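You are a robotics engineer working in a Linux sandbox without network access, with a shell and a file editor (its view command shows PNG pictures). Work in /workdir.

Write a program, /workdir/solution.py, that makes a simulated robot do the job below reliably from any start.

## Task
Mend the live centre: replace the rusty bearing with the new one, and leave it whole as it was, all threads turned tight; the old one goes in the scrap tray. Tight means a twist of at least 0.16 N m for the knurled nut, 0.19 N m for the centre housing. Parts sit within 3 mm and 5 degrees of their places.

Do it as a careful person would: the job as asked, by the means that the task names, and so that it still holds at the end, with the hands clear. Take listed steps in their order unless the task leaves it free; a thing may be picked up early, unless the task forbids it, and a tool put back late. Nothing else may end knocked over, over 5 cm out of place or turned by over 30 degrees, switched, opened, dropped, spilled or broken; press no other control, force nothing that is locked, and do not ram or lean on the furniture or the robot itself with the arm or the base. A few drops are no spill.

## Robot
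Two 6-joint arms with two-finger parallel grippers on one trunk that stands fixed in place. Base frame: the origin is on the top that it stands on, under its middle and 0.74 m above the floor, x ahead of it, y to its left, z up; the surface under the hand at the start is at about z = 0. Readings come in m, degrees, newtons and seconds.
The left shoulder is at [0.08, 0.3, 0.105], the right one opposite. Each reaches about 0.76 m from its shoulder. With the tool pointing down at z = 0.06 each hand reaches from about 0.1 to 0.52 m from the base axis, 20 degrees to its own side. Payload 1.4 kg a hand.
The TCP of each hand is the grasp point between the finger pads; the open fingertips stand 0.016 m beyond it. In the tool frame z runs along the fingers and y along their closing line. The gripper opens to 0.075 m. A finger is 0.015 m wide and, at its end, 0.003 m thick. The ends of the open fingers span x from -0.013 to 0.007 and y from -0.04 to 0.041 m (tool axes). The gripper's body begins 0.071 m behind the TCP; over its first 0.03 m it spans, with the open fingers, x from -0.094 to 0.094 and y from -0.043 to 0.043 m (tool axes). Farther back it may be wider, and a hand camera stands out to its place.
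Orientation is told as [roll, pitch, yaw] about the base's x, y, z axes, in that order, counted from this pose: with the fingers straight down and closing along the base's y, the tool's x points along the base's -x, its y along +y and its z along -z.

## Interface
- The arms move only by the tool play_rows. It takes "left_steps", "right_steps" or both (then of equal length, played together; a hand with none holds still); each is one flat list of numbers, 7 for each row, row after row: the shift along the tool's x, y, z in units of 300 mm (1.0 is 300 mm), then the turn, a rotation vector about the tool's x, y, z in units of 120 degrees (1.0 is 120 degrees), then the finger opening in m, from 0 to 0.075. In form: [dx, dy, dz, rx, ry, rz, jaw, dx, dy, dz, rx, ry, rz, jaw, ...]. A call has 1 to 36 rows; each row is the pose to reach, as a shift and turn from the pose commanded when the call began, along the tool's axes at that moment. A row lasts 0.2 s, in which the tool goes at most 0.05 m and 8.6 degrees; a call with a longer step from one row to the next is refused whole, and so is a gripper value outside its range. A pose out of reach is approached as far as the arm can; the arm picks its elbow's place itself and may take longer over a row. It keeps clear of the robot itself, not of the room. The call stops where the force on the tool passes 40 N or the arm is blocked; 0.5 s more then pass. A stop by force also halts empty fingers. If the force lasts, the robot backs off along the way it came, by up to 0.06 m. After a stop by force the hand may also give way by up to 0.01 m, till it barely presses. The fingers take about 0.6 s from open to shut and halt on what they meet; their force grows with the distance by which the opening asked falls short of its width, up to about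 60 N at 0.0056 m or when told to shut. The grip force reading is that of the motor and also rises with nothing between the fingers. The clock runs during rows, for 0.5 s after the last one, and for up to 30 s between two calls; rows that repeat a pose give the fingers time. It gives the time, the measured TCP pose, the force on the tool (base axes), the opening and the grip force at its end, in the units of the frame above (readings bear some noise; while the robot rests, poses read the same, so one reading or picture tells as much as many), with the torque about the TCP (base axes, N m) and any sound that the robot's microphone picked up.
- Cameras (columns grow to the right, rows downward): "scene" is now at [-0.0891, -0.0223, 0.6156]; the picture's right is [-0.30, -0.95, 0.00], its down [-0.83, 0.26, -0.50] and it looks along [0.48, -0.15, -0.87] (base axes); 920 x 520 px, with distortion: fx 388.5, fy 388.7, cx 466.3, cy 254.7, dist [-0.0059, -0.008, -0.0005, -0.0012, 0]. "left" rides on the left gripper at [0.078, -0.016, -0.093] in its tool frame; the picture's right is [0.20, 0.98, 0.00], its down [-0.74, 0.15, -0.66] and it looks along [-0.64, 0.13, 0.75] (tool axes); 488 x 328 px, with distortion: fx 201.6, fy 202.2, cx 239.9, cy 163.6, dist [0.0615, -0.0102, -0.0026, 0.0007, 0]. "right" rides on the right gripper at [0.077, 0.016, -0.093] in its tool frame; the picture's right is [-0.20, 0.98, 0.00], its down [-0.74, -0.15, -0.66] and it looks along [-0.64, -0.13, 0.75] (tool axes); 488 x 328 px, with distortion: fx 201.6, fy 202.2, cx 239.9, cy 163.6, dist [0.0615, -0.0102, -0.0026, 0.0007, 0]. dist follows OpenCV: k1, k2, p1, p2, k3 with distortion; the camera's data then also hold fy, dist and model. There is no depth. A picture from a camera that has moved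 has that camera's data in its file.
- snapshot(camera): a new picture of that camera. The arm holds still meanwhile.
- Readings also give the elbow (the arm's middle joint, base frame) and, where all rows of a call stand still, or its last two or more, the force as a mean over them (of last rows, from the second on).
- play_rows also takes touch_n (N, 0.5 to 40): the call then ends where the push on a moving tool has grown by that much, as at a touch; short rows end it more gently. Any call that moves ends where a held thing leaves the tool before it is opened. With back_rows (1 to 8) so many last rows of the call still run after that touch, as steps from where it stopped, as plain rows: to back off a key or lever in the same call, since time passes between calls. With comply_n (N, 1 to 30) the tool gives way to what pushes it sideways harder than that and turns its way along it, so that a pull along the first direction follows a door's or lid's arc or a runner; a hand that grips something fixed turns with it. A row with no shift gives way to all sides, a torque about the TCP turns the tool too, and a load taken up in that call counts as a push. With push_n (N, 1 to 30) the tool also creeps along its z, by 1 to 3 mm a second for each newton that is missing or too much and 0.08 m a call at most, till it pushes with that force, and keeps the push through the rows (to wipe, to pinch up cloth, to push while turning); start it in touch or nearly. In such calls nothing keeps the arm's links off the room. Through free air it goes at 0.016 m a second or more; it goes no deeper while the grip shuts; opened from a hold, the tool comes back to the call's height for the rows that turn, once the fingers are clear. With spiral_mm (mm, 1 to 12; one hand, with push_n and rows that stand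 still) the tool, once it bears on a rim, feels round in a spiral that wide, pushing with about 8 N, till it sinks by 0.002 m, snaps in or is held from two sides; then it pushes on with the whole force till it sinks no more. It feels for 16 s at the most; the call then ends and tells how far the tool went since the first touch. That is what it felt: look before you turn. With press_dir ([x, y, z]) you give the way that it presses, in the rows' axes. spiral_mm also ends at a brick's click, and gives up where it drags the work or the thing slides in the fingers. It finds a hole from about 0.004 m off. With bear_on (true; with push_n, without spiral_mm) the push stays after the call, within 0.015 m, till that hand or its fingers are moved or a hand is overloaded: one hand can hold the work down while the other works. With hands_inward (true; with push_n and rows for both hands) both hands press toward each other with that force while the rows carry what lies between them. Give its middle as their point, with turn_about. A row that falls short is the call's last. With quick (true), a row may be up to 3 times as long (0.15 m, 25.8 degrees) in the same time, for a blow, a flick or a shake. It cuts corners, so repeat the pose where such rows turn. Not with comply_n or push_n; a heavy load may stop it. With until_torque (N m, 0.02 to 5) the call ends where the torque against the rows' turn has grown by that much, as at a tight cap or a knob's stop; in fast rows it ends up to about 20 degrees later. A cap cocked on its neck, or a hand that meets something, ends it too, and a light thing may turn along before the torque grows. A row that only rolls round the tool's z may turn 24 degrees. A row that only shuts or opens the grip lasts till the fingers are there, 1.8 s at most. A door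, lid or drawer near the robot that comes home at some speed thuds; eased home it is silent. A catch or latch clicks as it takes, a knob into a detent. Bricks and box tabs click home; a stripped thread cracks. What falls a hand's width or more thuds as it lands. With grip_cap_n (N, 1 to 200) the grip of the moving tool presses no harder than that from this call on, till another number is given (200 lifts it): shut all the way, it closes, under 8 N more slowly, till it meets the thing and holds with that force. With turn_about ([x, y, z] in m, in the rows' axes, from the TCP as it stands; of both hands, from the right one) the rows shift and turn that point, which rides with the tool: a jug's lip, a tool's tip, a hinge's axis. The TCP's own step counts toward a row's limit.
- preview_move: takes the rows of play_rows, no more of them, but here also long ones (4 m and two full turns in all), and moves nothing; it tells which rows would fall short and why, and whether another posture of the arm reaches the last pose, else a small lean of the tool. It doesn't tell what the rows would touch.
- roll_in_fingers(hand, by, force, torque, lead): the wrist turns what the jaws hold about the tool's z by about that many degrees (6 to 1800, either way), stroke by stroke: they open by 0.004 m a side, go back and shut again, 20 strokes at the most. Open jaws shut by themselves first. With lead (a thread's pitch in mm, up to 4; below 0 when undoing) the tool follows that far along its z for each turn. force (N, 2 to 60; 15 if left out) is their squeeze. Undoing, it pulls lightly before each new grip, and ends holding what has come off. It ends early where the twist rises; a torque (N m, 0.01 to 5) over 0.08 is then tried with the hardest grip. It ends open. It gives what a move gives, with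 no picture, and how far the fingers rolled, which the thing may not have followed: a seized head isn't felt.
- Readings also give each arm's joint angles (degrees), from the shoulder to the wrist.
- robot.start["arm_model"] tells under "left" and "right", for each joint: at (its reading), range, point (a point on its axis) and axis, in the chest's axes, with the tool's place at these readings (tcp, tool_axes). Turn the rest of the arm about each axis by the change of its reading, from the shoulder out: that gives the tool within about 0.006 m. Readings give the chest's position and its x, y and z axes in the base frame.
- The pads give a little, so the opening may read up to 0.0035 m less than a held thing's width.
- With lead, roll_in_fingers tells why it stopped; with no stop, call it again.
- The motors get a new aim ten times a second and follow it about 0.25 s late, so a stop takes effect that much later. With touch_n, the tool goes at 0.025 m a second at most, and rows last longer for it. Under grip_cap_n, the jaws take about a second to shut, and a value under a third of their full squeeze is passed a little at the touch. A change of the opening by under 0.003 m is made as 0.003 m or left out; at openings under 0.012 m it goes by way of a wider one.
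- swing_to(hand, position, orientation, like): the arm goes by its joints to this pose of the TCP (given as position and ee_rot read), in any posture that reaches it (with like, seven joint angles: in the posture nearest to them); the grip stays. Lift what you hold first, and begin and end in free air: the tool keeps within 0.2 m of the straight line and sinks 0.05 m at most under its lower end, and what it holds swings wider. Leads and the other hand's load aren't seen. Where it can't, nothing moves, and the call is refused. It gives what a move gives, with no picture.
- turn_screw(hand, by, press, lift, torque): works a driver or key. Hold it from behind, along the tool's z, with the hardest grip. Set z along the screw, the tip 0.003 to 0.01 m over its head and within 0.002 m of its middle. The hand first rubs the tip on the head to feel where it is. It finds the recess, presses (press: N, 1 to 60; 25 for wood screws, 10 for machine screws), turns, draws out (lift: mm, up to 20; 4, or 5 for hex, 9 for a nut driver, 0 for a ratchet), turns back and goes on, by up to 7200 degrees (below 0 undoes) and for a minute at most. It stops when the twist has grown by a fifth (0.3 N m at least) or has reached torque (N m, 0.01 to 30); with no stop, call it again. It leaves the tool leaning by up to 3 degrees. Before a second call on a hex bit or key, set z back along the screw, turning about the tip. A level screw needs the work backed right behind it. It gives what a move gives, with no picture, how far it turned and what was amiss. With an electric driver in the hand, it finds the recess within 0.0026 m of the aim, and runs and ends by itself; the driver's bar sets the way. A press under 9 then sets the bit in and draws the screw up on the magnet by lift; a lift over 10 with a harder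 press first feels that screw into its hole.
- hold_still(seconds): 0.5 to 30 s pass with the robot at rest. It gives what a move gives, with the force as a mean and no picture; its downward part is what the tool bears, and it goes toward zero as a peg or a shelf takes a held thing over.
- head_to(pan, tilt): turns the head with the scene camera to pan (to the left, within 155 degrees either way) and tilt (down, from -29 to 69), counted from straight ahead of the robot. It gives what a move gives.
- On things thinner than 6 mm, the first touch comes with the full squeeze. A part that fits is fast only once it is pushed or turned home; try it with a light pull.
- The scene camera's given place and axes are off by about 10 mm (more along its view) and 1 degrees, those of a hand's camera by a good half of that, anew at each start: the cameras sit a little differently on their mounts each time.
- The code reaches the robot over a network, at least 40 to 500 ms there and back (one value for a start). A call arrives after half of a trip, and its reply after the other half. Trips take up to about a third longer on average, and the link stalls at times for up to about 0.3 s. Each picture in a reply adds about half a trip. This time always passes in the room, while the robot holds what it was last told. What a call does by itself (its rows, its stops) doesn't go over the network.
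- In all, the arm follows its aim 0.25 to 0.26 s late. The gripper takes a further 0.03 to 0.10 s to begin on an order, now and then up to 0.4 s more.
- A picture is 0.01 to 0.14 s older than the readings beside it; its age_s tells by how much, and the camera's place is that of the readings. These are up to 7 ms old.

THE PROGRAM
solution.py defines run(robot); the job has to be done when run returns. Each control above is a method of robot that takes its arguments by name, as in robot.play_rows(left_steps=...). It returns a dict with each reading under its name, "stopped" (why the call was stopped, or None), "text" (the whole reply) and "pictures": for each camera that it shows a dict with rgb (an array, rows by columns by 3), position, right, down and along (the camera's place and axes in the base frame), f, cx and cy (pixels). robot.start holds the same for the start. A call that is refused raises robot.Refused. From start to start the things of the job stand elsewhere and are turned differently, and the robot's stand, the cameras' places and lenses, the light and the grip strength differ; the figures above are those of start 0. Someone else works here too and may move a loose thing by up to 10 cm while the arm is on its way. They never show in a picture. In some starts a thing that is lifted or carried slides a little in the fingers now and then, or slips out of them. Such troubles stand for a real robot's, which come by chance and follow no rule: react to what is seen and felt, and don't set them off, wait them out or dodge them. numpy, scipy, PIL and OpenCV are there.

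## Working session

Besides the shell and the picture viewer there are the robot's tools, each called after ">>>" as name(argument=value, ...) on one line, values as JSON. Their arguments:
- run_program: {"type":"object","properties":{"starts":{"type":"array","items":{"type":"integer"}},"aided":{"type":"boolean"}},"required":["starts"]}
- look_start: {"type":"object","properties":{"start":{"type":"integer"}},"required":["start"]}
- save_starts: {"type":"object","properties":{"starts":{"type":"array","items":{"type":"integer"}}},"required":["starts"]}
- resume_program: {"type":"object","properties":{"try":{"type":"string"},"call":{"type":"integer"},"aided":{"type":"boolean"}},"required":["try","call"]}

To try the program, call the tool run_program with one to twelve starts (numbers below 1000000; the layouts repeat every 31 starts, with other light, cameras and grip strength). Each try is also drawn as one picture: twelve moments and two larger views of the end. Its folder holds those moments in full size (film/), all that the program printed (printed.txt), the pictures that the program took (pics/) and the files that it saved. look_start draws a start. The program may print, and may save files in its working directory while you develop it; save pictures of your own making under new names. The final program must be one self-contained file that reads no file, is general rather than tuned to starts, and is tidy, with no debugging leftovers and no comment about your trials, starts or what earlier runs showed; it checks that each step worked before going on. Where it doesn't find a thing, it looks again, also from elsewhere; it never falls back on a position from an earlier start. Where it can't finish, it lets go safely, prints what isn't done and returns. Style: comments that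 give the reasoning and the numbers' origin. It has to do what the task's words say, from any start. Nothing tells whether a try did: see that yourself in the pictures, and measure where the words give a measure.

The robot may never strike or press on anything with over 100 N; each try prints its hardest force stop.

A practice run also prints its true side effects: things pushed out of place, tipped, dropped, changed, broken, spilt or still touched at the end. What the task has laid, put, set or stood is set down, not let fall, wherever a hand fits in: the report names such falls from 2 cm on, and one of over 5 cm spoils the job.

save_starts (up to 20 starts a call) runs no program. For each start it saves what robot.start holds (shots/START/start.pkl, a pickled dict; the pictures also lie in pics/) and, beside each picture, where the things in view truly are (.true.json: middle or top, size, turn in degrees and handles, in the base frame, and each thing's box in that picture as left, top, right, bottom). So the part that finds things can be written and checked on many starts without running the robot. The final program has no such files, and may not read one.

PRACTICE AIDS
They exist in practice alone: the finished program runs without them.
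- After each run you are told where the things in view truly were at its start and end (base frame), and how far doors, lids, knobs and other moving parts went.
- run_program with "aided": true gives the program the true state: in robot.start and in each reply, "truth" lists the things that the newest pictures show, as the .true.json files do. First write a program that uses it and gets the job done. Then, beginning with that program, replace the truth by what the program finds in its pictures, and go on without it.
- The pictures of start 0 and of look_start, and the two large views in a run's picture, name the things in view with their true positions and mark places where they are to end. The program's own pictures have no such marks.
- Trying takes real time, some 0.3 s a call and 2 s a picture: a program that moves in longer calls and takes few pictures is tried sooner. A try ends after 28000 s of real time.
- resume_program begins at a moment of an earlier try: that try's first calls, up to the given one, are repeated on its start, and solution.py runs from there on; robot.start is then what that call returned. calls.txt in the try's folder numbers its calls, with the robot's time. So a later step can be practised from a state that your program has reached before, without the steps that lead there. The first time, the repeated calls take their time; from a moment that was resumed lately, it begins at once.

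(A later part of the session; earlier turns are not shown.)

```bash
cd /workdir; cat dev/src/e_things.py
```

```text
from d_vision import *


# ---------------------------------------------------------------- the things, as measured in pictures

PITCH = 0.0015                              # of both threads
SHOULDER, SHAFT_TOP = 0.114, 0.126          # between these heights the shaft is the nut's thinner thread
TIP = 0.016                                 # the fingertips stand this far beyond the TCP
PLATE, PLATE_TOP = (0.045, 0.062), 0.010
CLAMP, CLAMP_TOP = (0.026, 0.032), 0.034
TRAY, TRAY_TOP, TRAY_FLOOR = (0.065, 0.050), 0.025, 0.004
LEAFLET, LEAFLET_TOP, LEAFLET_LEAN = (0.210, 0.0755), 0.265, 29.5     # a sheet that leans back over its foot
LEAFLET_HEEL = 0.042                        # the foot goes this much farther back
BORE = 0.008
BEVEL = 0.00015                             # a ring's rounded edges show so far inside its corners
RING_SLACK = (0.95, 0.3, 0.15)              # a flat top may mirror the dark hand or a lamp, so its lightness says little


@dataclass(eq=False)
class Part:
    """A ring of the stack.  Its frame is in the middle of its underside."""
    name: str
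    radius: float
    height: float
    seat: float                             # the height of its underside when it is in place
    tint: tuple                             # of the band halfway across its top
    band: tuple = None                      # a polished ring mirrors the table but for this band of its top
    drop: float = 0                         # the band's colour goes so far down the sides
    turns: float = 0                        # of its thread
    turned: float = 0                       # how many of them are undone
    mounted: bool = True                    # on the shaft
    spot: np.ndarray = None                 # where it was last seen: under its waist, as low as it reaches
    axis: np.ndarray = None                 # given where it does not stand upright on the bare table
    not_at: tuple = ()                      # where it seemed to lie tumbled, and did not
    shift: np.ndarray = None                # how far off the axis it seemed to be when it was on it
    sure: bool = True                       # false after a fall, until the fingers have had it again
    weight, taper, reversible = 0.0, 0.0, True
    # How it may come to rest, as [height of its lowest point, level rotation vector]: flat on the
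    # table, the tray's floor, the plate or another ring; leaning; or on its edge.
    LIES = np.roll(np.vstack([np.outer([0, TRAY_FLOOR, PLATE_TOP, 0.02], UP), circle(np.pi / 2, 0, 12, 0, 165),
                              *(circle(np.radians(18 * k), 0, 2 + 4 * k) for k in (1, 2, 3, 4))]), 1, 1)

    @property
    def balls(self):
        return np.c_[circle(self.radius - 0.006, self.height / 2, 4), [0.007] * 4]

    @property
    def width(self):
        return 2 * self.radius

    @property
    def waist(self):
        return self.height / 2

    def waist_height(self, axis):
        """Over its lowest point."""
        return self.radius * norm(axis[..., :2]) + self.waist * np.abs(axis[..., 2])

    def lying(self, values):
        """Its frames for [spot, level rotation vector]."""
        M = nudge(values @ np.eye(5, 6))
        M[..., :3, 3] += self.waist_height(M[..., :3, 2])[..., None] * UP - self.waist * M[..., :3, 2]
        return M

    def pick_up(self):
        self.spot, self.axis, self.not_at, self.mounted, self.sure = None, None, (), False, True

    def fall_on_shaft(self):
        self.pick_up()
        self.mounted, self.turned, self.sure = True, self.turns, False

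    def blocks(self, at):
        if self.axis is None:
            return self.upright_blocks(at)
        long = self.height / 2 * norm(self.axis[:2]) + self.radius * abs(self.axis[2])
        return [block(at + (self.height / 2 - self.waist) * self.axis, (long, self.radius), 0,
                      at[2] + 2 * self.waist_height(self.axis), atand(self.axis[1], self.axis[0]))]

    def upright_blocks(self, at):
        return [block(at, radius=self.radius, top=at[2] + self.height)]

    def tumbled_shape(self):
        """As it looks on any ground and from any side.  Spots inside its wall always show on it."""
        r, h = self.radius - BEVEL, self.height
        face = ([arc(self.band[1], h, 0, 330, 12, HUE), arc(self.band[0], h, 0, 315, 8, HUE, (-1, 0))] if self.band and not self.drop
                else [arc(0.006 if self.turns else BORE - 0.0003, h, 0, 315, 8, ANY)])
        return Shape(lambda eye: np.vstack([arc(r, 0, -75, 75, 12, ANY), arc(r, h, 105, 255, 12, ANY), flanks(eye, r, 0, h, 5, ANY), *face]),
                     circle(np.mean(self.band), h, 12) if self.band else circle((r + BORE) / 2, h / 2, 12), self.tint, RING_SLACK, round=True)

    def shape(self, ground=TABLE, on_shaft=False):
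        r, h = self.radius, self.height
        inner, outer = self.band or (BORE, r)
        far = 115 if on_shaft else 172      # the shaft hides the far side
        if self.band:
            edges = [arc(outer, h - self.drop, -75, 75, 12, HUE), arc(outer, h, 95, far, 6, HUE), arc(outer, h, -far, -95, 6, HUE)]
            if inner > BORE + 0.001 or not on_shaft:
                edges.append(arc(inner, h, -75, 75, 7, HUE, (-1, 0)))
            if not on_shaft:
                edges.append(arc(inner, h - self.drop, 110, 250, 6, HUE, (-1, 0)))
        else:
            edges = [arc(r - BEVEL, BEVEL, -80, 80, 14, ground), arc(r - BEVEL, h - BEVEL, -70, 70, 5, ANY),
                     arc(r - BEVEL, h - BEVEL, 95, far, 7, ground), arc(r - BEVEL, h - BEVEL, -far, -95, 7, ground)]
        return Shape(lambda eye: np.vstack(edges), circle((inner + outer) / 2, h, 12, -far, far), self.tint, RING_SLACK, round=True)


class Housing(Part):
    weight, taper, width = 7.5, 0.008, 0.0237      # the width is the shank's, where it is held
    SHANK, BAND, BODY = 0.011, (0.051, 0.079), 0.093
    waist, reversible, LIES = np.mean(BAND), False, np.roll(circle(np.pi / 2, 0, 48), 1, 1)

    @property
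    def balls(self):
        return np.array([[0, 0, z, self.radius + 0.003] for z in (0.02, 0.05, 0.08)])

    def upright_blocks(self, at):
        return [block(at, radius=self.radius, top=at[2] + self.BODY), block(at, radius=self.SHANK, top=at[2] + self.height)]

    def tumbled_shape(self):
        upright = self.shape()
        return Shape(lambda eye: np.vstack([upright.outline(eye), flanks(eye, self.radius, 0, self.BAND[0], 8, ANY), arc(self.radius, 0, -70, 70, 8, ANY)]),
                     upright.spots, self.tint, round=True)

    def shape(self, ground=TABLE, on_shaft=False):
        r, (low, high) = self.radius, self.BAND

        def outline(eye):
            return np.vstack([flanks(eye, r, low, high, 8, DARK), arc(r, low, -70, 70, 14, DARK, (0, -1)),
                              arc(r, high, -70, 70, 14, DARK, (0, 1)), arc(self.SHANK, self.height, 0, 330, 12, ANY),
                              flanks(eye, self.SHANK, self.BODY + 0.01, self.height, 8, ANY)])
        spots = np.vstack([circle(r, z, 5, -60, 60) for z in (low + 0.007, high - 0.007)])
        return Shape(outline, spots, self.tint, round=True)


def parts():
    """The housing, the rings from the top down as the leaflet shows them, and the new bearing."""
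    return [Housing("centre housing", 0.0235, 0.156, 0.046, (-1.0, -0.1, -0.03), turns=3.3),
            Part("knurled nut", 0.0147, 0.012, 0.115, (-0.8, -0.36, -0.09), turns=6.1),
            Part("green seal", 0.014, 0.008, 0.106, (-0.3, -0.47, 0.45)),
            Part("red bearing", 0.016, 0.009, 0.097, (-0.25, 0.38, -0.35), band=(0.0105, 0.0133)),
            Part("distance ring", 0.012, 0.008, 0.089, (-0.9, -0.3, -0.08)),
            Part("thrust race", 0.016, 0.012, 0.077, (-0.1, -0.3, -0.07), band=(0.0082, 0.0158), drop=0.0027),
            Part("brass spacer", 0.013, 0.014, 0.063, (-0.2, 0.8, 0.22)),
            Part("rusty bearing", 0.0175, 0.011, 0.052, (-0.8, 0.25, -0.1)),
            Part("new bearing", 0.0175, 0.011, 0.052, (-0.2, -0.82, -0.11), band=(0.0106, 0.0148), mounted=False)]


def rummage(view, part, places, gap):
    """The best match of a part that has come to rest anyhow, at one of these places."""
    shape, eye, turned_over = part.tumbled_shape(), view.frame[:3, 3], frame(part.height * UP, about(0, 180))

    def place(values):                      # a ring's two faces are alike, so the one that shows counts as its top
        M = inverse(view.frame) @ part.lying(values)
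        return np.where((part.reversible & (facing_share(M) < 0))[..., None, None], M @ turned_over, M)

    def facing_share(M):
        return (-(M[..., :3, 2] * M[..., :3, 3]).sum(-1) - part.waist) / norm(M[..., :3, 3])

    def edge_on(M):                         # seen so, a ring is a box, and fits on any straight edge
        return part.reversible & (facing_share(M) < 0.3)

    # Every lie is tried on the rays to the 300 places where its colour stands out most.
    places = places + part.radius / 2 * UP
    like = likeness(view.layers[..., :3], shape.tint, shape.slack) * view.open
    inner, outer = (view.sample(like, view.pixels(apply(inverse(view.frame), places)[:, None] + circle(k * part.radius, 0, 12))).mean(-1)
                    for k in (0.75, 1.7))
    rays, lies = places[np.argsort(0.6 * outer - inner)[:300]] - eye, np.c_[np.zeros((len(part.LIES), 2)), part.LIES]
    heights = apply(part.lying(lies), part.waist * UP[None])[:, 0, 2]
    guesses = (lies + (eye + rays[:, None] * ((heights - eye[2]) / rays[:, 2:])[..., None]) @ np.diag([1, 1, 0, 0, 0])[:3]).reshape(-1, 5)
    placed = shape.facing(place(guesses))
    score = (contrast_score(view, shape, shape.outline(np.array([0.1, 0, 0.1])), placed, gap) + colour_score(view, shape, placed)
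             - 0.15 * edge_on(placed) - 0.05 * guesses[:, 3:].any(1))
    matches = []
    for _ in range(6):
        best = guesses[score.argmax()]
        matches.append(match(view, shape, place, best, [0.002, 0.002, 0.004, 0.15, 0.15], gap, tries=400))
        matches[-1].outline -= 0.2 * edge_on(place(matches[-1].values))
        score[(norm(guesses[:, :2] - best[:2]) < 0.012) & (norm(guesses[:, 3:] - best[3:]) < 0.3)] = -9
    return max(matches, key=lambda m: 2 * m.merit + m.outline + m.contrast + m.colour)


def fixture_outline(eye):
    """The dark plate and the bright top of the clamp, where the live centre does not hide them."""
    column = [block((0, 0), radius=0.026, top=0.14), block((0, 0), radius=0.013, top=0.2)]
    clamp = block((0, 0), CLAMP, 0.002, CLAMP_TOP + 0.001)
    return np.vstack([unhidden(box_outline(eye, PLATE, PLATE_TOP, 0, 16, TABLE), eye, column + [clamp]),
                      unhidden(box_outline(eye, CLAMP, CLAMP_TOP, CLAMP_TOP, 10, LIGHT), eye, column)])


def on_leaflet(across, up):
    """A point of the leaflet's front, whose frame has its y pointing away from the reader."""
    return stack(across * LEAFLET[0], (2 * up - 1) * LEAFLET[1], up * LEAFLET_TOP)


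def leaflet_outline(eye):
    edges = [straight(on_leaflet(-1, 0), on_leaflet(1, 0), (0, -1, 0), 24, TABLE, 0.02)]
    for side in (-1, 1):                    # seen from beyond its end, a side stands before the foot
        kind = LIGHT if side * eye[0] > LEAFLET[0] else TABLE
        edges.append(straight(on_leaflet(side, 0), on_leaflet(side, 0.55), (side, 0, 0), 12, kind))
    return np.vstack(edges)


def feet_outline(eye):
    """The robot's two foot plates, without the stretches that the arms hide."""
    edges = box_outline(eye, FOOT, 0.002, 0.002, 20, TABLE)
    edges = edges[(edges[:, 1] > 0.05) | (edges[:, 0] < -0.03) & (edges[:, 1] < -0.04)]
    edges[:, :2] += (0.06, -0.3)
    return np.vstack([edges, edges * [1, -1, 1, 1, -1, 1, 1, -1, 1, 1]])


def finger_points(opening, side, points):
    """Points of a finger, given in mm with y counted from its pad."""
    return (np.array(points) / 1000 + [0, opening / 2, 0]) * [1, side, 1]


def fingers_outline(opening):
    edges = []
    for side in (-1, 1):
        tip, pad, heel, back, knee, root = finger_points(opening, side, [
            (5.1, 2.8, 16), (5.1, 0, 16), (-7.7, 0, 16), (-42.8, 1.5, -25), (5.1, 7.6, -10.9), (5.1, 21.9, -45)])
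        out = np.array([0, side, 0])
        edges += [straight(tip, knee, out, 10, DARK), straight(knee, root, out, 14, DARK), straight(tip, pad, UP, 3, DARK, 0.35),
                  straight(pad, heel, -out, 4, DARK, 0.25), straight(heel, back, -out, 14, DARK)]
    return np.vstack(edges)


FINGER_HULLS = ([(5, 3, 16), (5, 0, 16), (-8, 0, 16), (5, 7.6, -11), (-43, 1.5, -25), (5, 0, -25)],
                [(5, 7.6, -11), (5, 0, -11), (-43, 1.5, -25), (6, 30, -60), (6, 0, -60), (-60, 3, -60)],
                [(-70, -40, -60), (-70, 20, -60), (10, 20, -60), (10, -40, -60), (20, 20, -100), (20, -40, -100)])
FIXTURE = Shape(fixture_outline, lattice([-0.03, 0, 0.03], [-0.052, 0.052], [PLATE_TOP]) * [0.8, 0.9, 1], (-0.7, -0.37, -0.08))
SCRAP_TRAY = Shape(lambda eye: box_outline(eye, np.subtract(TRAY, 0.0015), TRAY_TOP, 0.002, 10, TABLE),
                   lattice([-0.048, 0, 0.048], [-0.034, 0, 0.034], [0.015]), (-0.3, 0.85, -0.15), (0.5, 0.35, 0.15))
LEAFLET_FRONT = Shape(leaflet_outline, on_leaflet(*lattice(np.linspace(-0.93, 0.93, 8), [0.03, 0.3, 0.65]).T), (0.35, -0.2, -0.05), (0.35, 0.13, 0.08))
```

```bash
cd /workdir; cat dev/src/f_bench.py
```

```text
from e_things import *


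# ---------------------------------------------------------------- the bench: where things are

TIPS_POINT = np.array([-0.001, 0, TIP])     # between the fingertips, in the tool frame
TCP = np.zeros(3)
TILTS = (0, -10, 10, -20, 20, -30, 30, -34)
SURE = 0.5                                  # the least merit of a match that is believed


class Bench:
    """Knows what stands where, looks for things, and takes the arms past them."""

    def __init__(self, robot):
        self.robot = robot
        self.arms = [Arm(robot, side) for side in ("left", "right")]
        self.parts = parts()
        self.housing, self.nut, *self.rings, self.rusty, self.new = self.parts
        self.fixture = self.tray = self.leaflet = None      # [x, y, z, yaw]
        self.arm = self.helper = self.free = self.wall = None
        self.stowed = set()

    # -- obstacles and ways

    def other(self, arm):
        return self.arms[arm is self.arms[0]]

    @property
    def sheet(self):
        return block(self.leaflet, LEAFLET, 0, LEAFLET_TOP, self.leaflet[3], LEAFLET_LEAN)

    def blocks(self, arm, without=()):
        other = self.other(arm)
        found = [*MAST, *(block(a.base, FOOT, 0, FOOT_TOP) for a in self.arms),
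                 block(other.base - [0.06, 0], (0.06, 0), 0.065 + arm.berth, 0.7),                 # the folded arm
                 block(other.base + [0.1, 0], (0.12, 0), 0.09, 0.7, bottom=0.35),
                 block(self.fixture, PLATE, 0, PLATE_TOP, self.fixture[3]),
                 block(self.fixture, CLAMP, 0, CLAMP_TOP, self.fixture[3]), self.sheet, self.wall]
        if self.tray is not None and "tray" not in without:
            found.append(block(self.tray, TRAY, 0, TRAY_TOP, self.tray[3]))
        if "shaft" not in without:
            found += [block(self.fixture, radius=0.022, top=0.052), block(self.fixture, radius=BORE, top=SHAFT_TOP)]
        for part in self.parts:
            at = self.place_of(part)
            if at is not None and part not in without and not (part.mounted and "shaft" in without):
                found += part.blocks(at)
        return found

    def place_of(self, part):
        if any(arm.held is part for arm in self.arms):
            return None
        return self.on_axis(part.seat + part.turned * PITCH) if part.mounted else part.spot

    def on_axis(self, z):
        return np.r_[self.fixture[:2], z]

    def seeming_axis(self, part, z):
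        """Where a held part seems to be when it is on the axis; a ring goes by the last three that were gauged."""
        gauged = [part] if part is self.housing else [*self.rings, self.new]
        return self.on_axis(z) + np.median([p.shift for p in gauged if p.shift is not None][:3] or [TCP], 0)

    def least_tilt(self):
        """Over the shaft joint 4 may run out; a ring that is to stay level there is held with this tilt."""
        arm = self.arm
        upright = np.r_[self.on_axis(SHAFT_TOP + 0.027), arm.bearing_to(self.fixture), 0]
        return max(pose_of(arm.placed(arm.joints(upright), arm.error))[4], 0)

    def stance(self, arm, points, in_tool, without=(), **options):
        yaw, tilt, room = stances(arm, np.array(points), in_tool, self.blocks(arm, without), **options)
        say(f"  stance yaw_rel {wrap(yaw-arm.bearing_to(np.array(points[0]))):.0f} tilt {tilt:.0f} room {room*1000:.0f}")  #DEV
        if room < -0.003 - arm.berth:       # the balls stand out so far beyond the true hand
            raise Trouble("the hand has no room there")
        return yaw, tilt

    def go(self, arm, pose, **options):
        """Takes one arm to a pose, once the other is out of its way."""
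        self.stow(self.other(arm))
        self.stowed.discard(arm)
        arm.at_shaft = False
        self.travel(arm, pose, **options)

    def travel(self, arm, pose, **options):
        heavy = arm.held is self.housing    # it would swing in the fingers if it were tipped or hurried
        poses = route(arm, pose, self.blocks(arm), 0.6 if heavy else 1.0, heavy)
        for leg in np.split(poses, [-5] if heavy and len(poses) > 8 else []):   # a halt to feel if it has slid
            done = arm.follow(leg, **options)
            self.check_hold(arm)
            if not done and norm(arm.pose[:3] - leg[-1, :3]) > 0.015:
                raise Trouble("the arm was stopped on its way")

    def check_hold(self, arm):
        if arm.held and not arm.has(arm.held, slid=True):
            raise Trouble(f"the {arm.held.name} slipped out")
        if arm.held is self.housing and abs(arm.opening - arm.pinch) > 0.0009:  # 1 cm along its taper
            raise Trouble("it slid in the fingers")

    def stow(self, *arms):
        """Folds arms up and back, over their own feet and out of the head camera's view."""
        for arm in (a for a in arms if a not in self.stowed):
            # Never turned outward: there it would hide the table, or meet a wall.
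            inward = -np.sign(arm.base[1])
            bearing = inward * np.clip(inward * arm.bearing_to(arm.pose), 0, 15)
            self.travel(arm, np.r_[arm.base + 0.22 * about(2, bearing)[:2, 0], 0.41, bearing, 65], jaw=min(arm.jaw, 0.04), rest=1)
            self.stowed.add(arm)

    # -- pictures

    def head_view(self, picture):
        """The robot's own feet show how the head camera truly sits."""
        view = View(picture)
        view.learn_table(np.vstack([circle(r, 0, 25, -110, 110) for r in (0.07, 0.085, 0.1)]))     # round the mast
        for arm in self.arms:
            for centre, radius in zip(*body(arm, arm.q)):
                view.hide(apply(inverse(view.frame), centre + 0.7 * radius * lattice(*[[-1, 1]] * 3)))
        told = view.frame
        feet = match(view, Shape(feet_outline), lambda x: inverse(told @ nudge(x)), np.zeros(6),
                     [0.008, 0.008, 0.014, 0.014, 0.014, 0.014], gap=4, tries=2500)
        say("  feet", feet)  #DEV
        if feet.merit > SURE:
            view.frame = told @ nudge(feet.values)
        keep_view(view, "head")  #DEV
        return view

    def head_look(self, pan=0):
        self.robot.head_to(pan=pan, tilt=62)
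        return self.head_view(self.robot.snapshot(camera="scene")["pictures"]["scene"])

    def survey(self):
        """A head picture of the whole table."""
        self.stow(*self.arms)
        return self.head_look()

    def look(self, arm):
        picture = self.robot.snapshot(camera=arm.side)["pictures"][arm.side]
        view = View(picture)
        # The joints may have crept since the last reply; the picture tells where they stood.
        arm.take_in(arm.chain.joints(view.frame @ inverse(arm.told_camera)))
        view.frame, to_camera = arm.tool @ arm.camera, inverse(arm.camera)
        for side in (-1, 1):
            for hull in FINGER_HULLS:
                view.hide(apply(to_camera, finger_points(arm.opening, side, hull)))
        spots = self.free[distances(np.linspace(self.free, view.frame[:3, 3], 15), [self.sheet]).min((0, 2)) > 0]
        view.learn_table(spots[norm(spots - view.frame[:3, 3]).argsort()], arm.table)
        arm.table = view.table
        keep_view(view, arm.side)  #DEV
        return view

    def hide_held(self, arm, view):
        if arm.held:
            corners = np.vstack([circle(arm.held.radius + 0.001, z, 12) for z in (-0.001, arm.held.height + 0.001)])
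            view.hide(apply(inverse(arm.camera) @ arm.grasp, corners))

    def find_camera(self, arm, picture, opening):
        """The fingers' outline shows how the hand camera truly sits on the gripper."""
        view, edges = View(picture), fingers_outline(opening)
        told = arm.told_camera = inverse(arm.chain.forward(arm.q)) @ view.frame
        fingers = match(view, Shape(lambda eye: edges), lambda x: inverse(told @ nudge(x)), np.zeros(6),
                        [0.004, 0.004, 0.008, 0.006, 0.006, 0.006], gap=4, tries=3000)
        say("  fingers", arm.side, fingers)  #DEV
        arm.camera, arm.table = told @ nudge(fingers.values), np.median(view.tints, (0, 1))
        return fingers.outline > 0.7

    def sight_fixture(self, arm):
        """Looks, and corrects the arm's joint offsets by where the fixture shows."""
        view = self.look(arm)
        clear = view.open.copy()
        self.hide_held(arm, view)
        fixture = frame(self.fixture[:3], about(2, self.fixture[3]))
        for widen in (1, 5):
            doubt = arm.doubt + np.diag((widen * arm.DRIFT) ** 2)
            seen = match(view, FIXTURE, lambda e: inverse(arm.placed(arm.q, e) @ arm.camera) @ fixture, arm.steady, doubt,
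                         gap=4, tries=500 if arm.calibrated and widen == 1 else 3000)
            if seen.merit > SURE and seen.outline > 0.7:
                before = arm.pose  #DEV
                arm.learn(seen.values, doubt, seen.doubt)
                say("  fixture", str(seen)[:26], arm.error * ([1] * 6 + [1e3] * 3 + [1, 1]), "shift", (arm.pose - before) * [1e3, 1e3, 1e3, 1, 1])  #DEV
                view.frame, view.open = arm.tool @ arm.camera, clear
                return view
            say("  fixture NOT SEEN", seen)  #DEV
        raise Trouble("the fixture does not show in the hand camera")

    def fit_held(self, arm, view, guess, doubt, tries=1200):
        """The held part's frame in the tool's, and the share of its outline that bears this out."""
        seen = match(view, arm.held.shape(ANY), lambda x: inverse(arm.camera) @ guess @ nudge(x), np.zeros(6), doubt, tries=tries)
        say("  held", arm.held.name, seen, tint_of(view, arm.held.shape(ANY), inverse(arm.camera) @ guess @ nudge(seen.values)))  #DEV
        return guess @ nudge(seen.values), seen.outline     # its colour says little in the hand's shadow

    def sight_taken(self, arm, height_doubt):
        """The camera looks down at 40 degrees, so it cannot tell ahead from up.  While the ring still
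        lies on the table its height is known, and a picture tells where it sits across the pads."""
        grasp, share = self.fit_held(arm, self.look(arm), arm.taken, [0.0025, 0.0005, height_doubt, 0.005, 0.005, 0.001])
        if share > 0.6:
            arm.grasp = arm.taken = grasp
        say("  taken", arm.grasp[:3, 3] * 1000)  #DEV

    def sight_held(self, arm, view):
        """Measures how far the held part has slid down; the housing may also have swung between the pads."""
        heavy = arm.held is self.housing
        grasp, share = self.fit_held(arm, view, arm.taken, [0.003, 0.0005, 0.002, 0.005, 0.07, 0.001] if heavy else
                                     [0.0004, 0.0003, 0.003, 0.005, 0.01, 0.001])
        if heavy and (share < 0.8 or abs(arm.opening - arm.pinch) > 0.0009):
            wider = self.fit_held(arm, view, arm.grasp, [0.012, 0.001, 0.02, 0.01, 0.15, 0.001], 6000)
            if wider[1] > max(share + 0.1, 0.65):
                grasp, share = wider
                arm.taken = grasp
        if share > 0.65:
            arm.grasp = grasp
        arm.pinch = arm.opening
        say("  grasp", arm.grasp[:3, 3] * 1000, "level at", round(level_tilt(arm), 1))  #DEV
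        check_held(arm)  #DEV

    def gauge(self, arm):
        """Half a pixel at the plate is millimetres at the shaft's top.  A held ring that is round the
        shaft is known to be on its axis, so it shows how far the camera is out up there."""
        arm.line(arm.pose)
        self.sight_fixture(arm)
        arm.held.shift = arm.held_at - self.on_axis(arm.held_at[2])
        say("  gauged", arm.held.name, arm.held.shift * 1000)  #DEV
        check_held(arm)  #DEV

    def sight_mounted(self, part, view):
        """How far from its expected place a part on the shaft shows; None if it does not show there."""
        at, shape = self.place_of(part), part.shape(ANY, on_shaft=True)
        seen = match(view, shape, standing(view), [*at, 0], [0.0015, 0.0015, 0.002, 1], tries=1000)
        say("  mounted", part.name, seen, "off", (seen.values[:3] - at) * 1000, tint_of(view, shape, standing(view)(seen.values)))  #DEV
        return seen.values[:3] - at if seen.merit > 0.6 and norm(seen.values[:2] - at[:2]) < 0.004 else None

    # -- finding things

    def map_table(self):
        for arm in self.arms:
            self.find_camera(arm, self.robot.start["pictures"][arm.side], arm.opening)
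        # The hands start close to the leaflet, so it is found before they move.
        if not (self.spy_work(self.head_view(self.robot.start["pictures"]["scene"]))
                or any(self.spy_work(self.head_look(pan)) for pan in (0, 25, -25, 50, -50))):
            raise Trouble("the live centre or its leaflet is not to be seen")
        # The plate lies square to the wall, which is somewhere behind the leaflet and both hands.
        out = about(2, self.fixture[3])[:, 0]
        out = out * np.sign(out @ (self.leaflet[:3] - self.fixture[:3]))
        corners = apply(frame(self.leaflet[:3], about(2, self.leaflet[3])), stack([-LEAFLET[0], LEAFLET[0]], LEAFLET[1] + LEAFLET_HEEL, 0))
        depth = max((corners @ out).max(), *((body(arm, arm.q)[0] @ out).max() + 0.06 for arm in self.arms))
        self.wall = block(out * (depth + 0.5), (0.5, 2), 0, 2, self.fixture[3])
        self.arm, self.helper = sorted(self.arms, key=lambda arm: norm(arm.base - self.fixture[:2]))
        view = self.survey()
        self.spy_work(view)
        # Parts are put only where 45 mm round about is bare table.
        spots = lattice(np.arange(-0.15, 0.5, 0.015), np.arange(-0.75, 0.75, 0.015), [0])
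        around = np.vstack([circle(r, 0, 12) for r in (0.01, 0.028, 0.045)])
        self.free = spots[view.sample(view.layers[..., 3], view.project(spots[:, None] + around)).min(1) > 0.55]
        self.spy_tray(view)
        self.spy(self.new, view)

    def spy_work(self, view):
        """Finds the fixture and the leaflet, anywhere in front of the robot."""
        places = lattice(np.arange(-0.15, 0.55, 0.008), np.arange(-0.7, 0.7, 0.008), [0], np.arange(0, 180, 15))
        fixture = sweep(view, FIXTURE, places, [0.004, 0.004, 0.001, 5], gap=2.5)
        places = lattice(np.arange(0.15, 0.65, 0.012), np.arange(-0.5, 0.5, 0.025), [0], np.arange(-170, 11, 4))
        leaflet = sweep(view, LEAFLET_FRONT, places, [0.012, 0.02, 0.001, 3], gap=3.5)
        say("  fixture", fixture, "\n  leaflet", leaflet)  #DEV
        if min(fixture.merit, leaflet.merit) > SURE:
            self.fixture, self.leaflet = fixture.values * [1, 1, 0, 1], leaflet.values * [1, 1, 0, 1]
        return min(fixture.merit, leaflet.merit) > SURE

    def spy_tray(self, view):
        places = lattice(np.arange(-0.1, 0.65, 0.012), np.arange(-0.75, 0.75, 0.012), [0], np.arange(0, 180, 15))
        seen = sweep(view, SCRAP_TRAY, places, [0.008, 0.008, 0.004, 7], gap=4)
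        say("  tray", seen)  #DEV
        if seen.colour > 0.55 and seen.outline > 0.4:
            self.tray = seen.values
            return True
        return False

    def spy(self, part, view):
        """Searches all that a picture shows of the table, but for the places of the other parts."""
        places = lattice(np.arange(-0.2, 0.6, 0.004), np.arange(-0.8, 0.8, 0.004), [0], [0])
        places = places[view.shows(view.project(places[:, :3] + part.height / 2 * UP))]
        for other in self.parts:
            if other is not part and other.spot is not None:
                places = places[norm(places[:, :2] - other.spot[:2]) > 0.02]
        far = view.frame[2, 3] > 0.5
        seen = sweep(view, part.shape(), places, [0.003, 0.003, 0.001, 1], gap=1.5 if far else 2.5)
        say("  spy", part.name, seen, tint_of(view, part.shape(), standing(view)(seen.values)))  #DEV
        if seen.merit > SURE:
            part.spot = seen.values[:3] * [1, 1, 0]
        return seen.merit > SURE

    def watch(self):
        """Someone may move the housing, the one loose thing that is tall enough to be in the arm's way."""
        part = self.housing
        if part.spot is not None:
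            view = self.head_look()
            if view.shows(view.project(part.spot + circle(part.radius, np.mean(part.BAND), 8))).all():
                seen = match(view, part.shape(), standing(view), [*part.spot[:2], 0, 0], [0.007, 0.007, 0.002, 1], gap=2)
                say("  watch", seen)  #DEV
                if seen.merit < SURE:
                    self.spy(part, view)

    def is_bare(self, arm, view, spot):
        """Whether the table is empty for 35 mm round a spot, as far as it shows past the held part."""
        self.hide_held(arm, view)
        pixels = view.project(spot + np.vstack([circle(r, 0, int(r * 1500)) for r in np.arange(0.005, 0.036, 0.005)]))
        table = view.sample(view.layers[..., 3], pixels)[view.shows(pixels)]
        say("  bare", len(table), [int((table < t).sum()) for t in (0.02, 0.05, 0.1, 0.2, 0.3, 0.5)])  #DEV
        return (table < 0.05).sum() < 6     # even half a ring covers more of the 207 points

    def search(self, spy, name, near, height=0.16):
        """Looks with the hand from here, with the head, and with the hand from all over the table."""
        print(f"Looking for the {name}.")
        for arm in self.arms:
            if arm not in self.stowed and spy(self.look(arm)):
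                return
        if spy(self.survey()):
            return
        posts = lattice(np.arange(-0.08, 0.4, 0.14), np.arange(-0.63, 0.7, 0.14), [height])
        posts = posts[norm(posts[:, None, :2] - self.free[:, :2]).min(1) < 0.07]
        for post in posts[norm(posts[:, :2] - near[:2]).argsort()][:10]:
            try:
                self.go(self.arm, placing(post, TCP, *self.stance(self.arm, [post], TCP, give=20)), rest=1)
            except Trouble:
                continue
            if spy(self.look(self.arm)):
                return
        raise Trouble(f"the {name} is not to be found")

    # -- choosing places

    def free_spots(self, arms, apart):
        """Bare spots within reach, and how far each is from where the arms work with ease."""
        spots = self.free
        for arm in arms:
            spots = spots[np.abs(norm(spots[:, :2] - arm.base) - 0.28) < 0.13]
            spots = spots[distances(spots + 0.001 * UP, self.blocks(arm)).min(1) > apart]
        return spots, sum(np.maximum(np.abs(norm(spots[:, :2] - arm.base) - 0.29) - 0.08, 0)
                          + 0.003 * np.maximum(np.abs(arm.bearing_to(spots)) - 80, 0) for arm in arms)

    def ring_spots(self, arms, count=1):
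        """The handiest free spots: near the fixture, with room to put a ring and take it again."""
        spots, strain = self.free_spots(arms, 0.045)
        cost = norm(spots - self.fixture[:3]) + 3 * strain
        spots, cost = spots[cost.argsort()][:200], np.sort(cost)[:200]
        room = AMPLE
        for arm in arms:
            yaw, _, spare = stances(arm, spots[:, None] + np.outer([0.002, 0.04], UP), TIPS_POINT, self.blocks(arm), yaws=np.arange(-60, 61, 30)).T
            room, cost = np.minimum(room, spare), cost + 0.0007 * np.abs(yaw - arm.bearing_to(spots))
        cost += 8 * (AMPLE - room)
        chosen = []
        for k in cost.argsort():
            if len(chosen) < count and room[k] > 0.005 and all(norm(spots[k] - c) > 0.06 for c in chosen):
                chosen.append(spots[k])
        if not chosen:
            raise Trouble("there is no free place on the table")
        return chosen

    def housing_spot(self, arm, tilt):
        """The housing topples at a touch, so it goes where the arm will keep farthest from it."""
        held, arm.held = arm.held, None
        ends = self.ring_spots([arm], 7) + [p[:3] for p in (self.tray, self.new.spot) if p is not None]
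        ways = np.linspace(self.on_axis(0.16), np.array(ends) + 0.02 * UP, 6)
        poses = stack(*np.moveaxis(ways, -1, 0), arm.bearing_to(ways), 0).reshape(-1, 5)
        swing = stack(*self.on_axis(0.13), arm.bearing_to(self.fixture) + np.linspace(-120, 120, 12), 0)
        centres, radii = body(arm, arm.chain.joints(tool_frame(np.r_[poses, swing])))
        arm.held = held
        spots, strain = self.free_spots([arm], 0.07)
        spare = np.array([(distances(centres, self.housing.blocks(spot)).min(-1) - radii).min(-1) for spot in spots]).clip(max=0.07)
        room = stances(arm, spots[:, None] + np.outer([0, 0.06, 0.07], UP), arm.grasp[:3, 3], self.blocks(arm), tilts=(tilt,),
                       yaws=np.arange(-40, 41, 20), tilted=[0, 0, -20])[:, 2]
        score = 3 * room.clip(max=0.02) + spare.min(1) + 2 * spare.mean(1) - 0.04 * norm(spots - self.fixture[:3]) - 0.3 * strain
        if not len(spots) or room[score.argmax()] < 0:
            raise Trouble("there is no free place for the housing")
        say("  housing spot", spots[score.argmax()], room[score.argmax()], spare[score.argmax()].min())  #DEV
        return spots[score.argmax()]


def level_tilt(arm):
    """The tilt of the tool at which the held part is level."""
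    return float(atand(-arm.grasp[0, 2], -arm.grasp[2, 2]))
```

```bash
cd /workdir; sed -n 1,330p dev/src/g_job.py
```

```text
from f_bench import *


# ---------------------------------------------------------------- the job

RING_GRIP, HARD_GRIP = 35, 200              # N; 200 lifts the cap
HOUSING_TILT = 35                           # only tilted so far can the hand lift it over the nut
SHANK_HOLD = 0.119                          # the TCP over the housing's rim, when carrying it
TIGHT = 0.26                                # N m: a third more than the 0.19 that is asked
# A stop comes late, so the grip is set to slip before a thread could strip.  The pads' friction
# is about 0.38, so a grip of F slips at a twist of 0.38 F times the part's width.
SLIP_TWIST = 0.40


class Job(Bench):

    def mend(self):
        self.map_table()
        self.calibrate(self.arm)
        for part in (self.housing, self.nut, *self.rings):
            self.carry(part, self.park)
        self.carry(self.rusty, self.scrap)
        for part in (self.new, *self.rings[::-1], self.nut, self.housing):
            self.carry(part, self.mount)
        self.stow(*self.arms)

    def calibrate(self, arm):
        """The first look at the fixture is from beside it, as the hand may still be 2 cm off."""
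        foot, ahead = self.on_axis(PLATE_TOP), np.array([-0.065, 0, 0.175])
        for yaws in (np.arange(-90, 91, 10), np.arange(30, 111, 10), np.arange(-110, -29, 10)):
            try:
                self.go(arm, placing(foot, ahead, *self.stance(arm, [foot], ahead, tilts=(10, 0, 20, 30), yaws=yaws, give=15)), rest=1)
                return self.sight_fixture(arm)
            except Trouble as trouble:
                print(f"Looking again: {trouble}.")
        raise Trouble("the hand camera does not find the fixture")

    def carry(self, part, put):
        """Takes a part from wherever it is and puts it; after any mishap it starts from what it finds."""
        mishap = False
        self.watch()
        for _ in range(16):
            say(f"=== {part.name}: {put.__name__}")  #DEV
            try:
                if mishap:
                    mishap = False
                    self.recover()
                    self.watch()
                arm = self.scrapper() if put == self.scrap else self.arm
                if put == self.mount and part.mounted and part.sure:
                    return self.tighten(part) if part.turns else None
                if arm.held is part:
                    put(arm, part)
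                    if put != self.mount:
                        return
                elif self.other(arm).held is part:
                    self.park(self.other(arm), part, arm)
                elif part.mounted:
                    self.take_off(part)
                elif part is self.housing:
                    self.take_up_housing()
                else:
                    self.take_up(part, arm)
            except (Trouble, self.robot.Refused) as trouble:
                print(f"{part.name.capitalize()}: {trouble}; trying again.")
                mishap = True
                if isinstance(trouble, Missed) and part.mounted:    # missed twice, it is not on the shaft
                    part.mounted, part.sure = part.sure, False
        raise Trouble(f"the {part.name} would not go where it belongs")

    def reaches(self, arm, point, without):
        """The room that a nearly upright hand has at this point of the table."""
        points = point + np.outer([0.002, 0.04], UP)
        return stances(arm, points, TIPS_POINT, self.blocks(arm, without), tilts=TILTS[:5])[2]

    def scrapper(self):
        if self.tray is None:
            return self.arm
        return max((self.arm, self.helper), key=lambda arm: min(self.reaches(arm, self.tray[:3] + 0.07 * UP, ["tray"]), 0.02))

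    def recover(self):
        """Takes stock after a mishap, and draws the hands up and out of the work."""
        for arm in (a for a in self.arms if a not in self.stowed):
            arm.whim = RANDOM.uniform(-35, 35)      # the next try is not to be the same as this one
            part = arm.held
            over_shaft = arm.at_shaft if part else norm(arm.pose[:2] - self.fixture[:2]) < 0.025
            if part and not arm.has(part, slid=True):
                part.spot, arm.held = arm.held_at * [1, 1, 0], None
                if over_shaft:
                    part.fall_on_shaft()
            elif part:
                self.sight_held(arm, self.look(arm))
                if over_shaft and arm.held_at[2] < SHAFT_TOP + 0.008:   # not clear of it: back down it goes
                    self.slide_down(arm, part, arm.pose)
                    arm.held = None
                    part.fall_on_shaft()
            if arm.held:
                rise = 0 if over_shaft else 0.04 - arm.held_at[2]
            else:
                arm.grip(max(arm.jaw, 0.055), load=0)
                round_housing = self.place_of(self.housing) is not None and norm(arm.pose[:2] - self.place_of(self.housing)[:2]) < 0.04
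                rise = (self.place_of(self.housing)[2] + 0.19 if round_housing else 0.16 if over_shaft else 0.06) - arm.pose[2]
            if rise > 0.003:
                arm.line(moved(arm.pose, rise * UP), rest=1)

    # -- on the table

    def take_up(self, part, wanted):
        """Takes a ring with the wanted arm, or with the other if that gets at it much better."""
        for _ in range(4):
            if part.spot is None:
                self.find(part, self.fixture)
            arm = max((wanted, self.other(wanted)), key=lambda arm: min(self.reaches(arm, part.spot, [part]), 0.008))
            if not arm.calibrated:
                self.calibrate(arm)
            tilts = np.add(TILTS, self.least_tilt() if arm is self.arm else 0)
            yaw, tilt = self.stance(arm, part.spot + np.outer([0.002, 0.03], UP), TIPS_POINT, [part], tilts=tilts)
            self.go(arm, placing(part.spot + 0.03 * UP, TIPS_POINT, yaw, tilt), jaw=part.width + 0.018, rest=1)
            if self.sight_loose(arm, part):
                break
        else:
            raise Trouble("it is not where it seemed to be")
        # The fingertips go down onto the table, so that they take the ring by its whole height.
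        corner = 0.006 * abs(sind(tilt))    # the tips are 12 mm wide
        low = placing(part.spot + corner * UP, TIPS_POINT, yaw, tilt)
        arm.settle(moved(low, 0.008 * UP), within=0.0025)
        if arm.touch_down(low) > 0.007:
            raise Trouble("a finger came down on something")
        touched = arm.aim is not None       # else the robot stopped it short
        table = apply(arm.tool, TIPS_POINT[None])[0, 2] - 0.002 - corner
        self.take(arm, part, np.r_[part.spot[:2], table] if touched else part.spot)
        self.sight_taken(arm, 0.0004 if touched else 0.002)
        arm.line(moved(arm.pose, 0.03 * UP))
        self.check_hold(arm)

    def sight_loose(self, arm, part):
        """Finds a part under the hand; tells whether it is near enough to take from here."""
        view, expected = self.look(arm), part.spot
        seen = match(view, part.shape(), standing(view), [*expected[:2], 0, 0], [0.007, 0.007, 0.0015, 1], gap=3, tries=1000)
        say("  loose", part.name, seen, "off", (seen.values[:3] - expected) * 1000, tint_of(view, part.shape(), standing(view)(seen.values)))  #DEV
        if seen.merit > SURE:
            part.spot = seen.values[:3]
            return norm(part.spot[:2] - expected[:2]) < 0.012
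        self.find(part, expected)
        return False

    def find(self, part, near):
        """Searches the table for a part; if it is not there, it may have fallen onto the shaft."""
        try:
            self.search(lambda view: self.spy(part, view), part.name, near, 0.25 if part is self.housing else 0.16)
        except Trouble:
            part.fall_on_shaft()
            raise

    def take_up_housing(self):
        arm, part = self.arm, self.housing
        for _ in range(4):
            if part.spot is None:
                self.find(part, self.fixture)
            way = part.spot + np.outer([SHANK_HOLD, SHANK_HOLD + 0.06, part.height + 0.035], UP)
            yaw, tilt = self.stance(arm, way, TCP, [part], tilts=(HOUSING_TILT,), tilted=[0, 0, -20], give=10)
            self.go(arm, placing(way[2], TCP, yaw, tilt - 20), jaw=0.06, rest=1)    # less tilted, the camera sees all of it
            if self.sight_loose(arm, part):
                break
        else:
            raise Trouble("it is not where it seemed to be")
        for _ in range(2):
            arm.settle(placing(part.spot + SHANK_HOLD * UP, TCP, yaw, tilt))
            if not self.sight_loose(arm, part):
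                raise Trouble("it is not between the fingers")
            if norm(arm.pose[:2] - part.spot[:2]) < 0.0025:
                break
        self.take(arm, part, part.spot)
        arm.line(moved(arm.pose, 0.04 * UP), step=0.012, load=part.weight, rest=1)
        self.check_hold(arm)

    def take(self, arm, part, at):
        """Shuts the fingers on a part that stands at that place."""
        arm.shut_on(part, HARD_GRIP if part is self.housing else RING_GRIP)
        arm.grasp = inverse(arm.tool) @ frame(at, about(2, arm.pose[3]))
        arm.grasp[1, 3] = 0                 # the fingers centre it
        arm.held, arm.taken, arm.pinch, arm.at_shaft = part, arm.grasp, arm.opening, part.mounted
        part.spot, part.mounted, part.sure = None, False, True

    def park(self, arm, part, taker=None):
        """Puts a part on the table, where the taker (if it is the other arm) can get at it too."""
        for _ in range(4):
            if part is self.housing:
                spot, tilts = self.housing_spot(arm, level_tilt(arm)), (level_tilt(arm),)
            else:
                spot, tilts = self.ring_spots({arm, taker or arm})[0], (level_tilt(arm), *TILTS)
            yaw, tilt = self.stance(arm, spot + np.outer([0.002, 0.06], UP), arm.grasp[:3, 3], tilts=tilts)
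            self.go(arm, placing(spot + 0.06 * UP, arm.grasp[:3, 3], yaw, tilt), rest=1)
            view = self.look(arm)
            self.sight_held(arm, view)
            if part is self.housing:
                tilt = level_tilt(arm)
                break
            if self.is_bare(arm, view, spot):
                break
            self.free = self.free[norm(self.free - spot) > 0.04]        # something has been put there
        self.set_down(arm, part, spot, yaw, tilt)

    def scrap(self, arm, part):
        for _ in range(4):
            if self.tray is None:
                self.search(self.spy_tray, "scrap tray", self.fixture)
            floor = self.tray[:3] + TRAY_FLOOR * UP
            yaw, tilt = self.stance(arm, floor + np.outer([0.005, 0.11], UP), arm.grasp[:3, 3], ["tray"], tilts=(level_tilt(arm), *TILTS))
            self.go(arm, placing(floor + 0.11 * UP, arm.grasp[:3, 3], yaw, tilt), rest=1)
            expected, view = self.tray, self.look(arm)
            if not self.spy_tray(view):
                self.search(self.spy_tray, "scrap tray", expected)
            elif norm(self.tray[:2] - expected[:2]) < 0.02:
                return self.set_down(arm, part, self.tray[:3] + TRAY_FLOOR * UP, yaw, tilt)
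        raise Trouble("the tray is not where it seemed to be")

    def set_down(self, arm, part, spot, yaw, tilt):
        askew = part.radius * abs(sind(tilt - level_tilt(arm)))
        low = placing(spot + askew * UP, arm.grasp[:3, 3], yaw, tilt)
        arm.line(moved(low, 0.014 * UP), rest=1)
        if part is self.housing:
            # Pushed down, it would tip with the soft wrist; so the arm only ceases to bear it.  That lowers it by 8 mm.
            arm.line(moved(low, 0.006 * UP), step=0.004, rest=1)
            say("  before unloading", (arm.pose - low)[:3] * 1000)  #DEV
            arm.line(moved(low, 0.004 * UP), load=0, rest=2)
            over = arm.pose[2] - low[2]
            say("  unloaded", (arm.pose - low)[:3] * 1000)  #DEV
        else:
            over = arm.touch_down(low, 0.022)
        self.check_hold(arm)
        if over > (0.014 if part in (self.rusty, self.housing) else 0.009):     # their heights are less well known
            self.free = self.free[norm(self.free - spot) > 0.04]
            arm.line(moved(arm.pose, 0.03 * UP), load=part.weight)
            raise Trouble("it came down on something")
        part.spot = arm.held_at - askew * UP
        if part is self.rusty:              # fingers that open on the tray's floor would drag it
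            arm.line(moved(arm.pose, 0.002 * UP), rest=1)
        self.let_go(arm, part.height + 0.035 - SHANK_HOLD if part is self.housing else 0.035)

    def let_go(self, arm, rise):
        part, arm.held = arm.held, None
        arm.grip(part.width + (0.035 if part is self.housing else 0.014), load=0)
        if rise:
            arm.line(moved(arm.pose, rise * UP))

    # -- on the shaft

    def over_shaft(self, part):
        """The pose from which the fingers go straight down round a part on the shaft."""
        arm = self.arm
        arm.whim = 0                        # the camera is gauged for one view of the shaft
        if part is self.housing:
            heights = part.seat + SHANK_HOLD + np.array([0, 0.1])
            yaw, _ = self.stance(arm, [self.on_axis(z) for z in heights], TCP, ["shaft"], tilts=(HOUSING_TILT,))
            return np.r_[self.on_axis(0.237), yaw, 15]
        yaw, tilt = self.stance(arm, [self.on_axis(part.seat), self.on_axis(0.135)], TIPS_POINT, ["shaft"], tilts=(self.least_tilt(),), give=5)
        return placing(self.on_axis(0.142), TIPS_POINT, yaw, tilt)

    def take_off(self, part):
        arm, above = self.arm, self.over_shaft(part)
        self.go(arm, above, jaw=0.06 if part is self.housing else 0.05)
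        if part is self.nut:
            self.wind_off(part)
        else:
            self.lift_off(part, above)
        arm.line(placing(self.seeming_axis(part, SHAFT_TOP + 0.014), arm.grasp[:3, 3], *self.level_pose(arm)[3:]), step=0.015)
        self.check_hold(arm)

    def level_pose(self, arm):
        return np.r_[arm.pose[:4], level_tilt(arm)]

    def lift_off(self, part, above):
        """Takes a ring, or unscrews and takes the housing, and lifts it a little to feel that it is free."""
        arm, raise_by, misses = self.arm, 0.0, 0
        # A ring that fell may hang anywhere from the shaft's shoulder down.
        hangs = [] if part.sure or part.turns else list(np.arange(SHOULDER, part.seat + part.height - 0.001, -0.015))
        for _ in range(7 + len(hangs)):
            if part.turned < part.turns:
                self.reach_round(part)
                self.unscrew(part, part.turns + 0.25)
                part.turned = part.turns
            at = self.on_axis(hangs[0]) if hangs else self.place_of(part) + raise_by * UP
            if part is self.housing:
                hold = placing(at + SHANK_HOLD * UP, TCP, above[3], HOUSING_TILT)
                arm.grip(0.05)
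                arm.line(np.r_[arm.pose[:3], above[3], arm.pose[4]])
            else:                           # the tips stay just clear of the ring below, which may be wider
                hold = placing(at + 0.0025 * UP, TIPS_POINT, *above[3:])
            arm.line(hold, jaw=max(arm.jaw, 0.05), rest=1)
            if part is self.housing:        # tilted so far, the camera looks over the fixture
                shift = self.sight_mounted(part, self.look(arm))
                part.shift = np.zeros(3) if shift is None else shift
                at, hold = at + part.shift, moved(hold, part.shift)
            else:
                self.sight_fixture(arm)
            arm.settle(hold)
            try:
                self.take(arm, part, at)
            except Trouble as trouble:      # too wide is the ring below, too narrow the bare shaft
                if not hangs:
                    raise_by += -0.002 if isinstance(trouble, Missed) else 0.002
                    misses += isinstance(trouble, Missed)
                if misses == 2:
                    raise
                hangs = hangs[1:]
                arm.grip(0.05)
                continue
            # A thread catches again at the least turn forward, so it is turned back as it is lifted.
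            lifted = moved(hold, 0.009 * UP, yaw=15 if part.turns else 0)
            arm.line(lifted, step=0.003, load=part.weight, rest=1)
            self.check_hold(arm)
            if lifted[2] - arm.pose[2] < 0.005:
                return
            arm.held, part.mounted, part.turned = None, True, max(part.turns - 0.5, 0)
            arm.grip(0.05, load=0)
        raise Trouble("it does not come off")

    def wind_off(self, part):
        """A nut that is let go at the end of its thread may spring off, so its last strokes pull it."""
        arm = self.arm
        self.reach_round(part)
        low, high, tilt = self.unscrew(part, part.turns - 0.45)
        while part.turned < 2 * part.turns:
            self.wind(part, low, tilt)
            at = self.place_of(part)
            self.take(arm, part, at)
            arm.line(moved(arm.pose, 0.008 * UP), step=0.004)
            turned = self.turn(part, high, tilt, 0.008, pace=15, rest=1)
            self.check_hold(arm)
```

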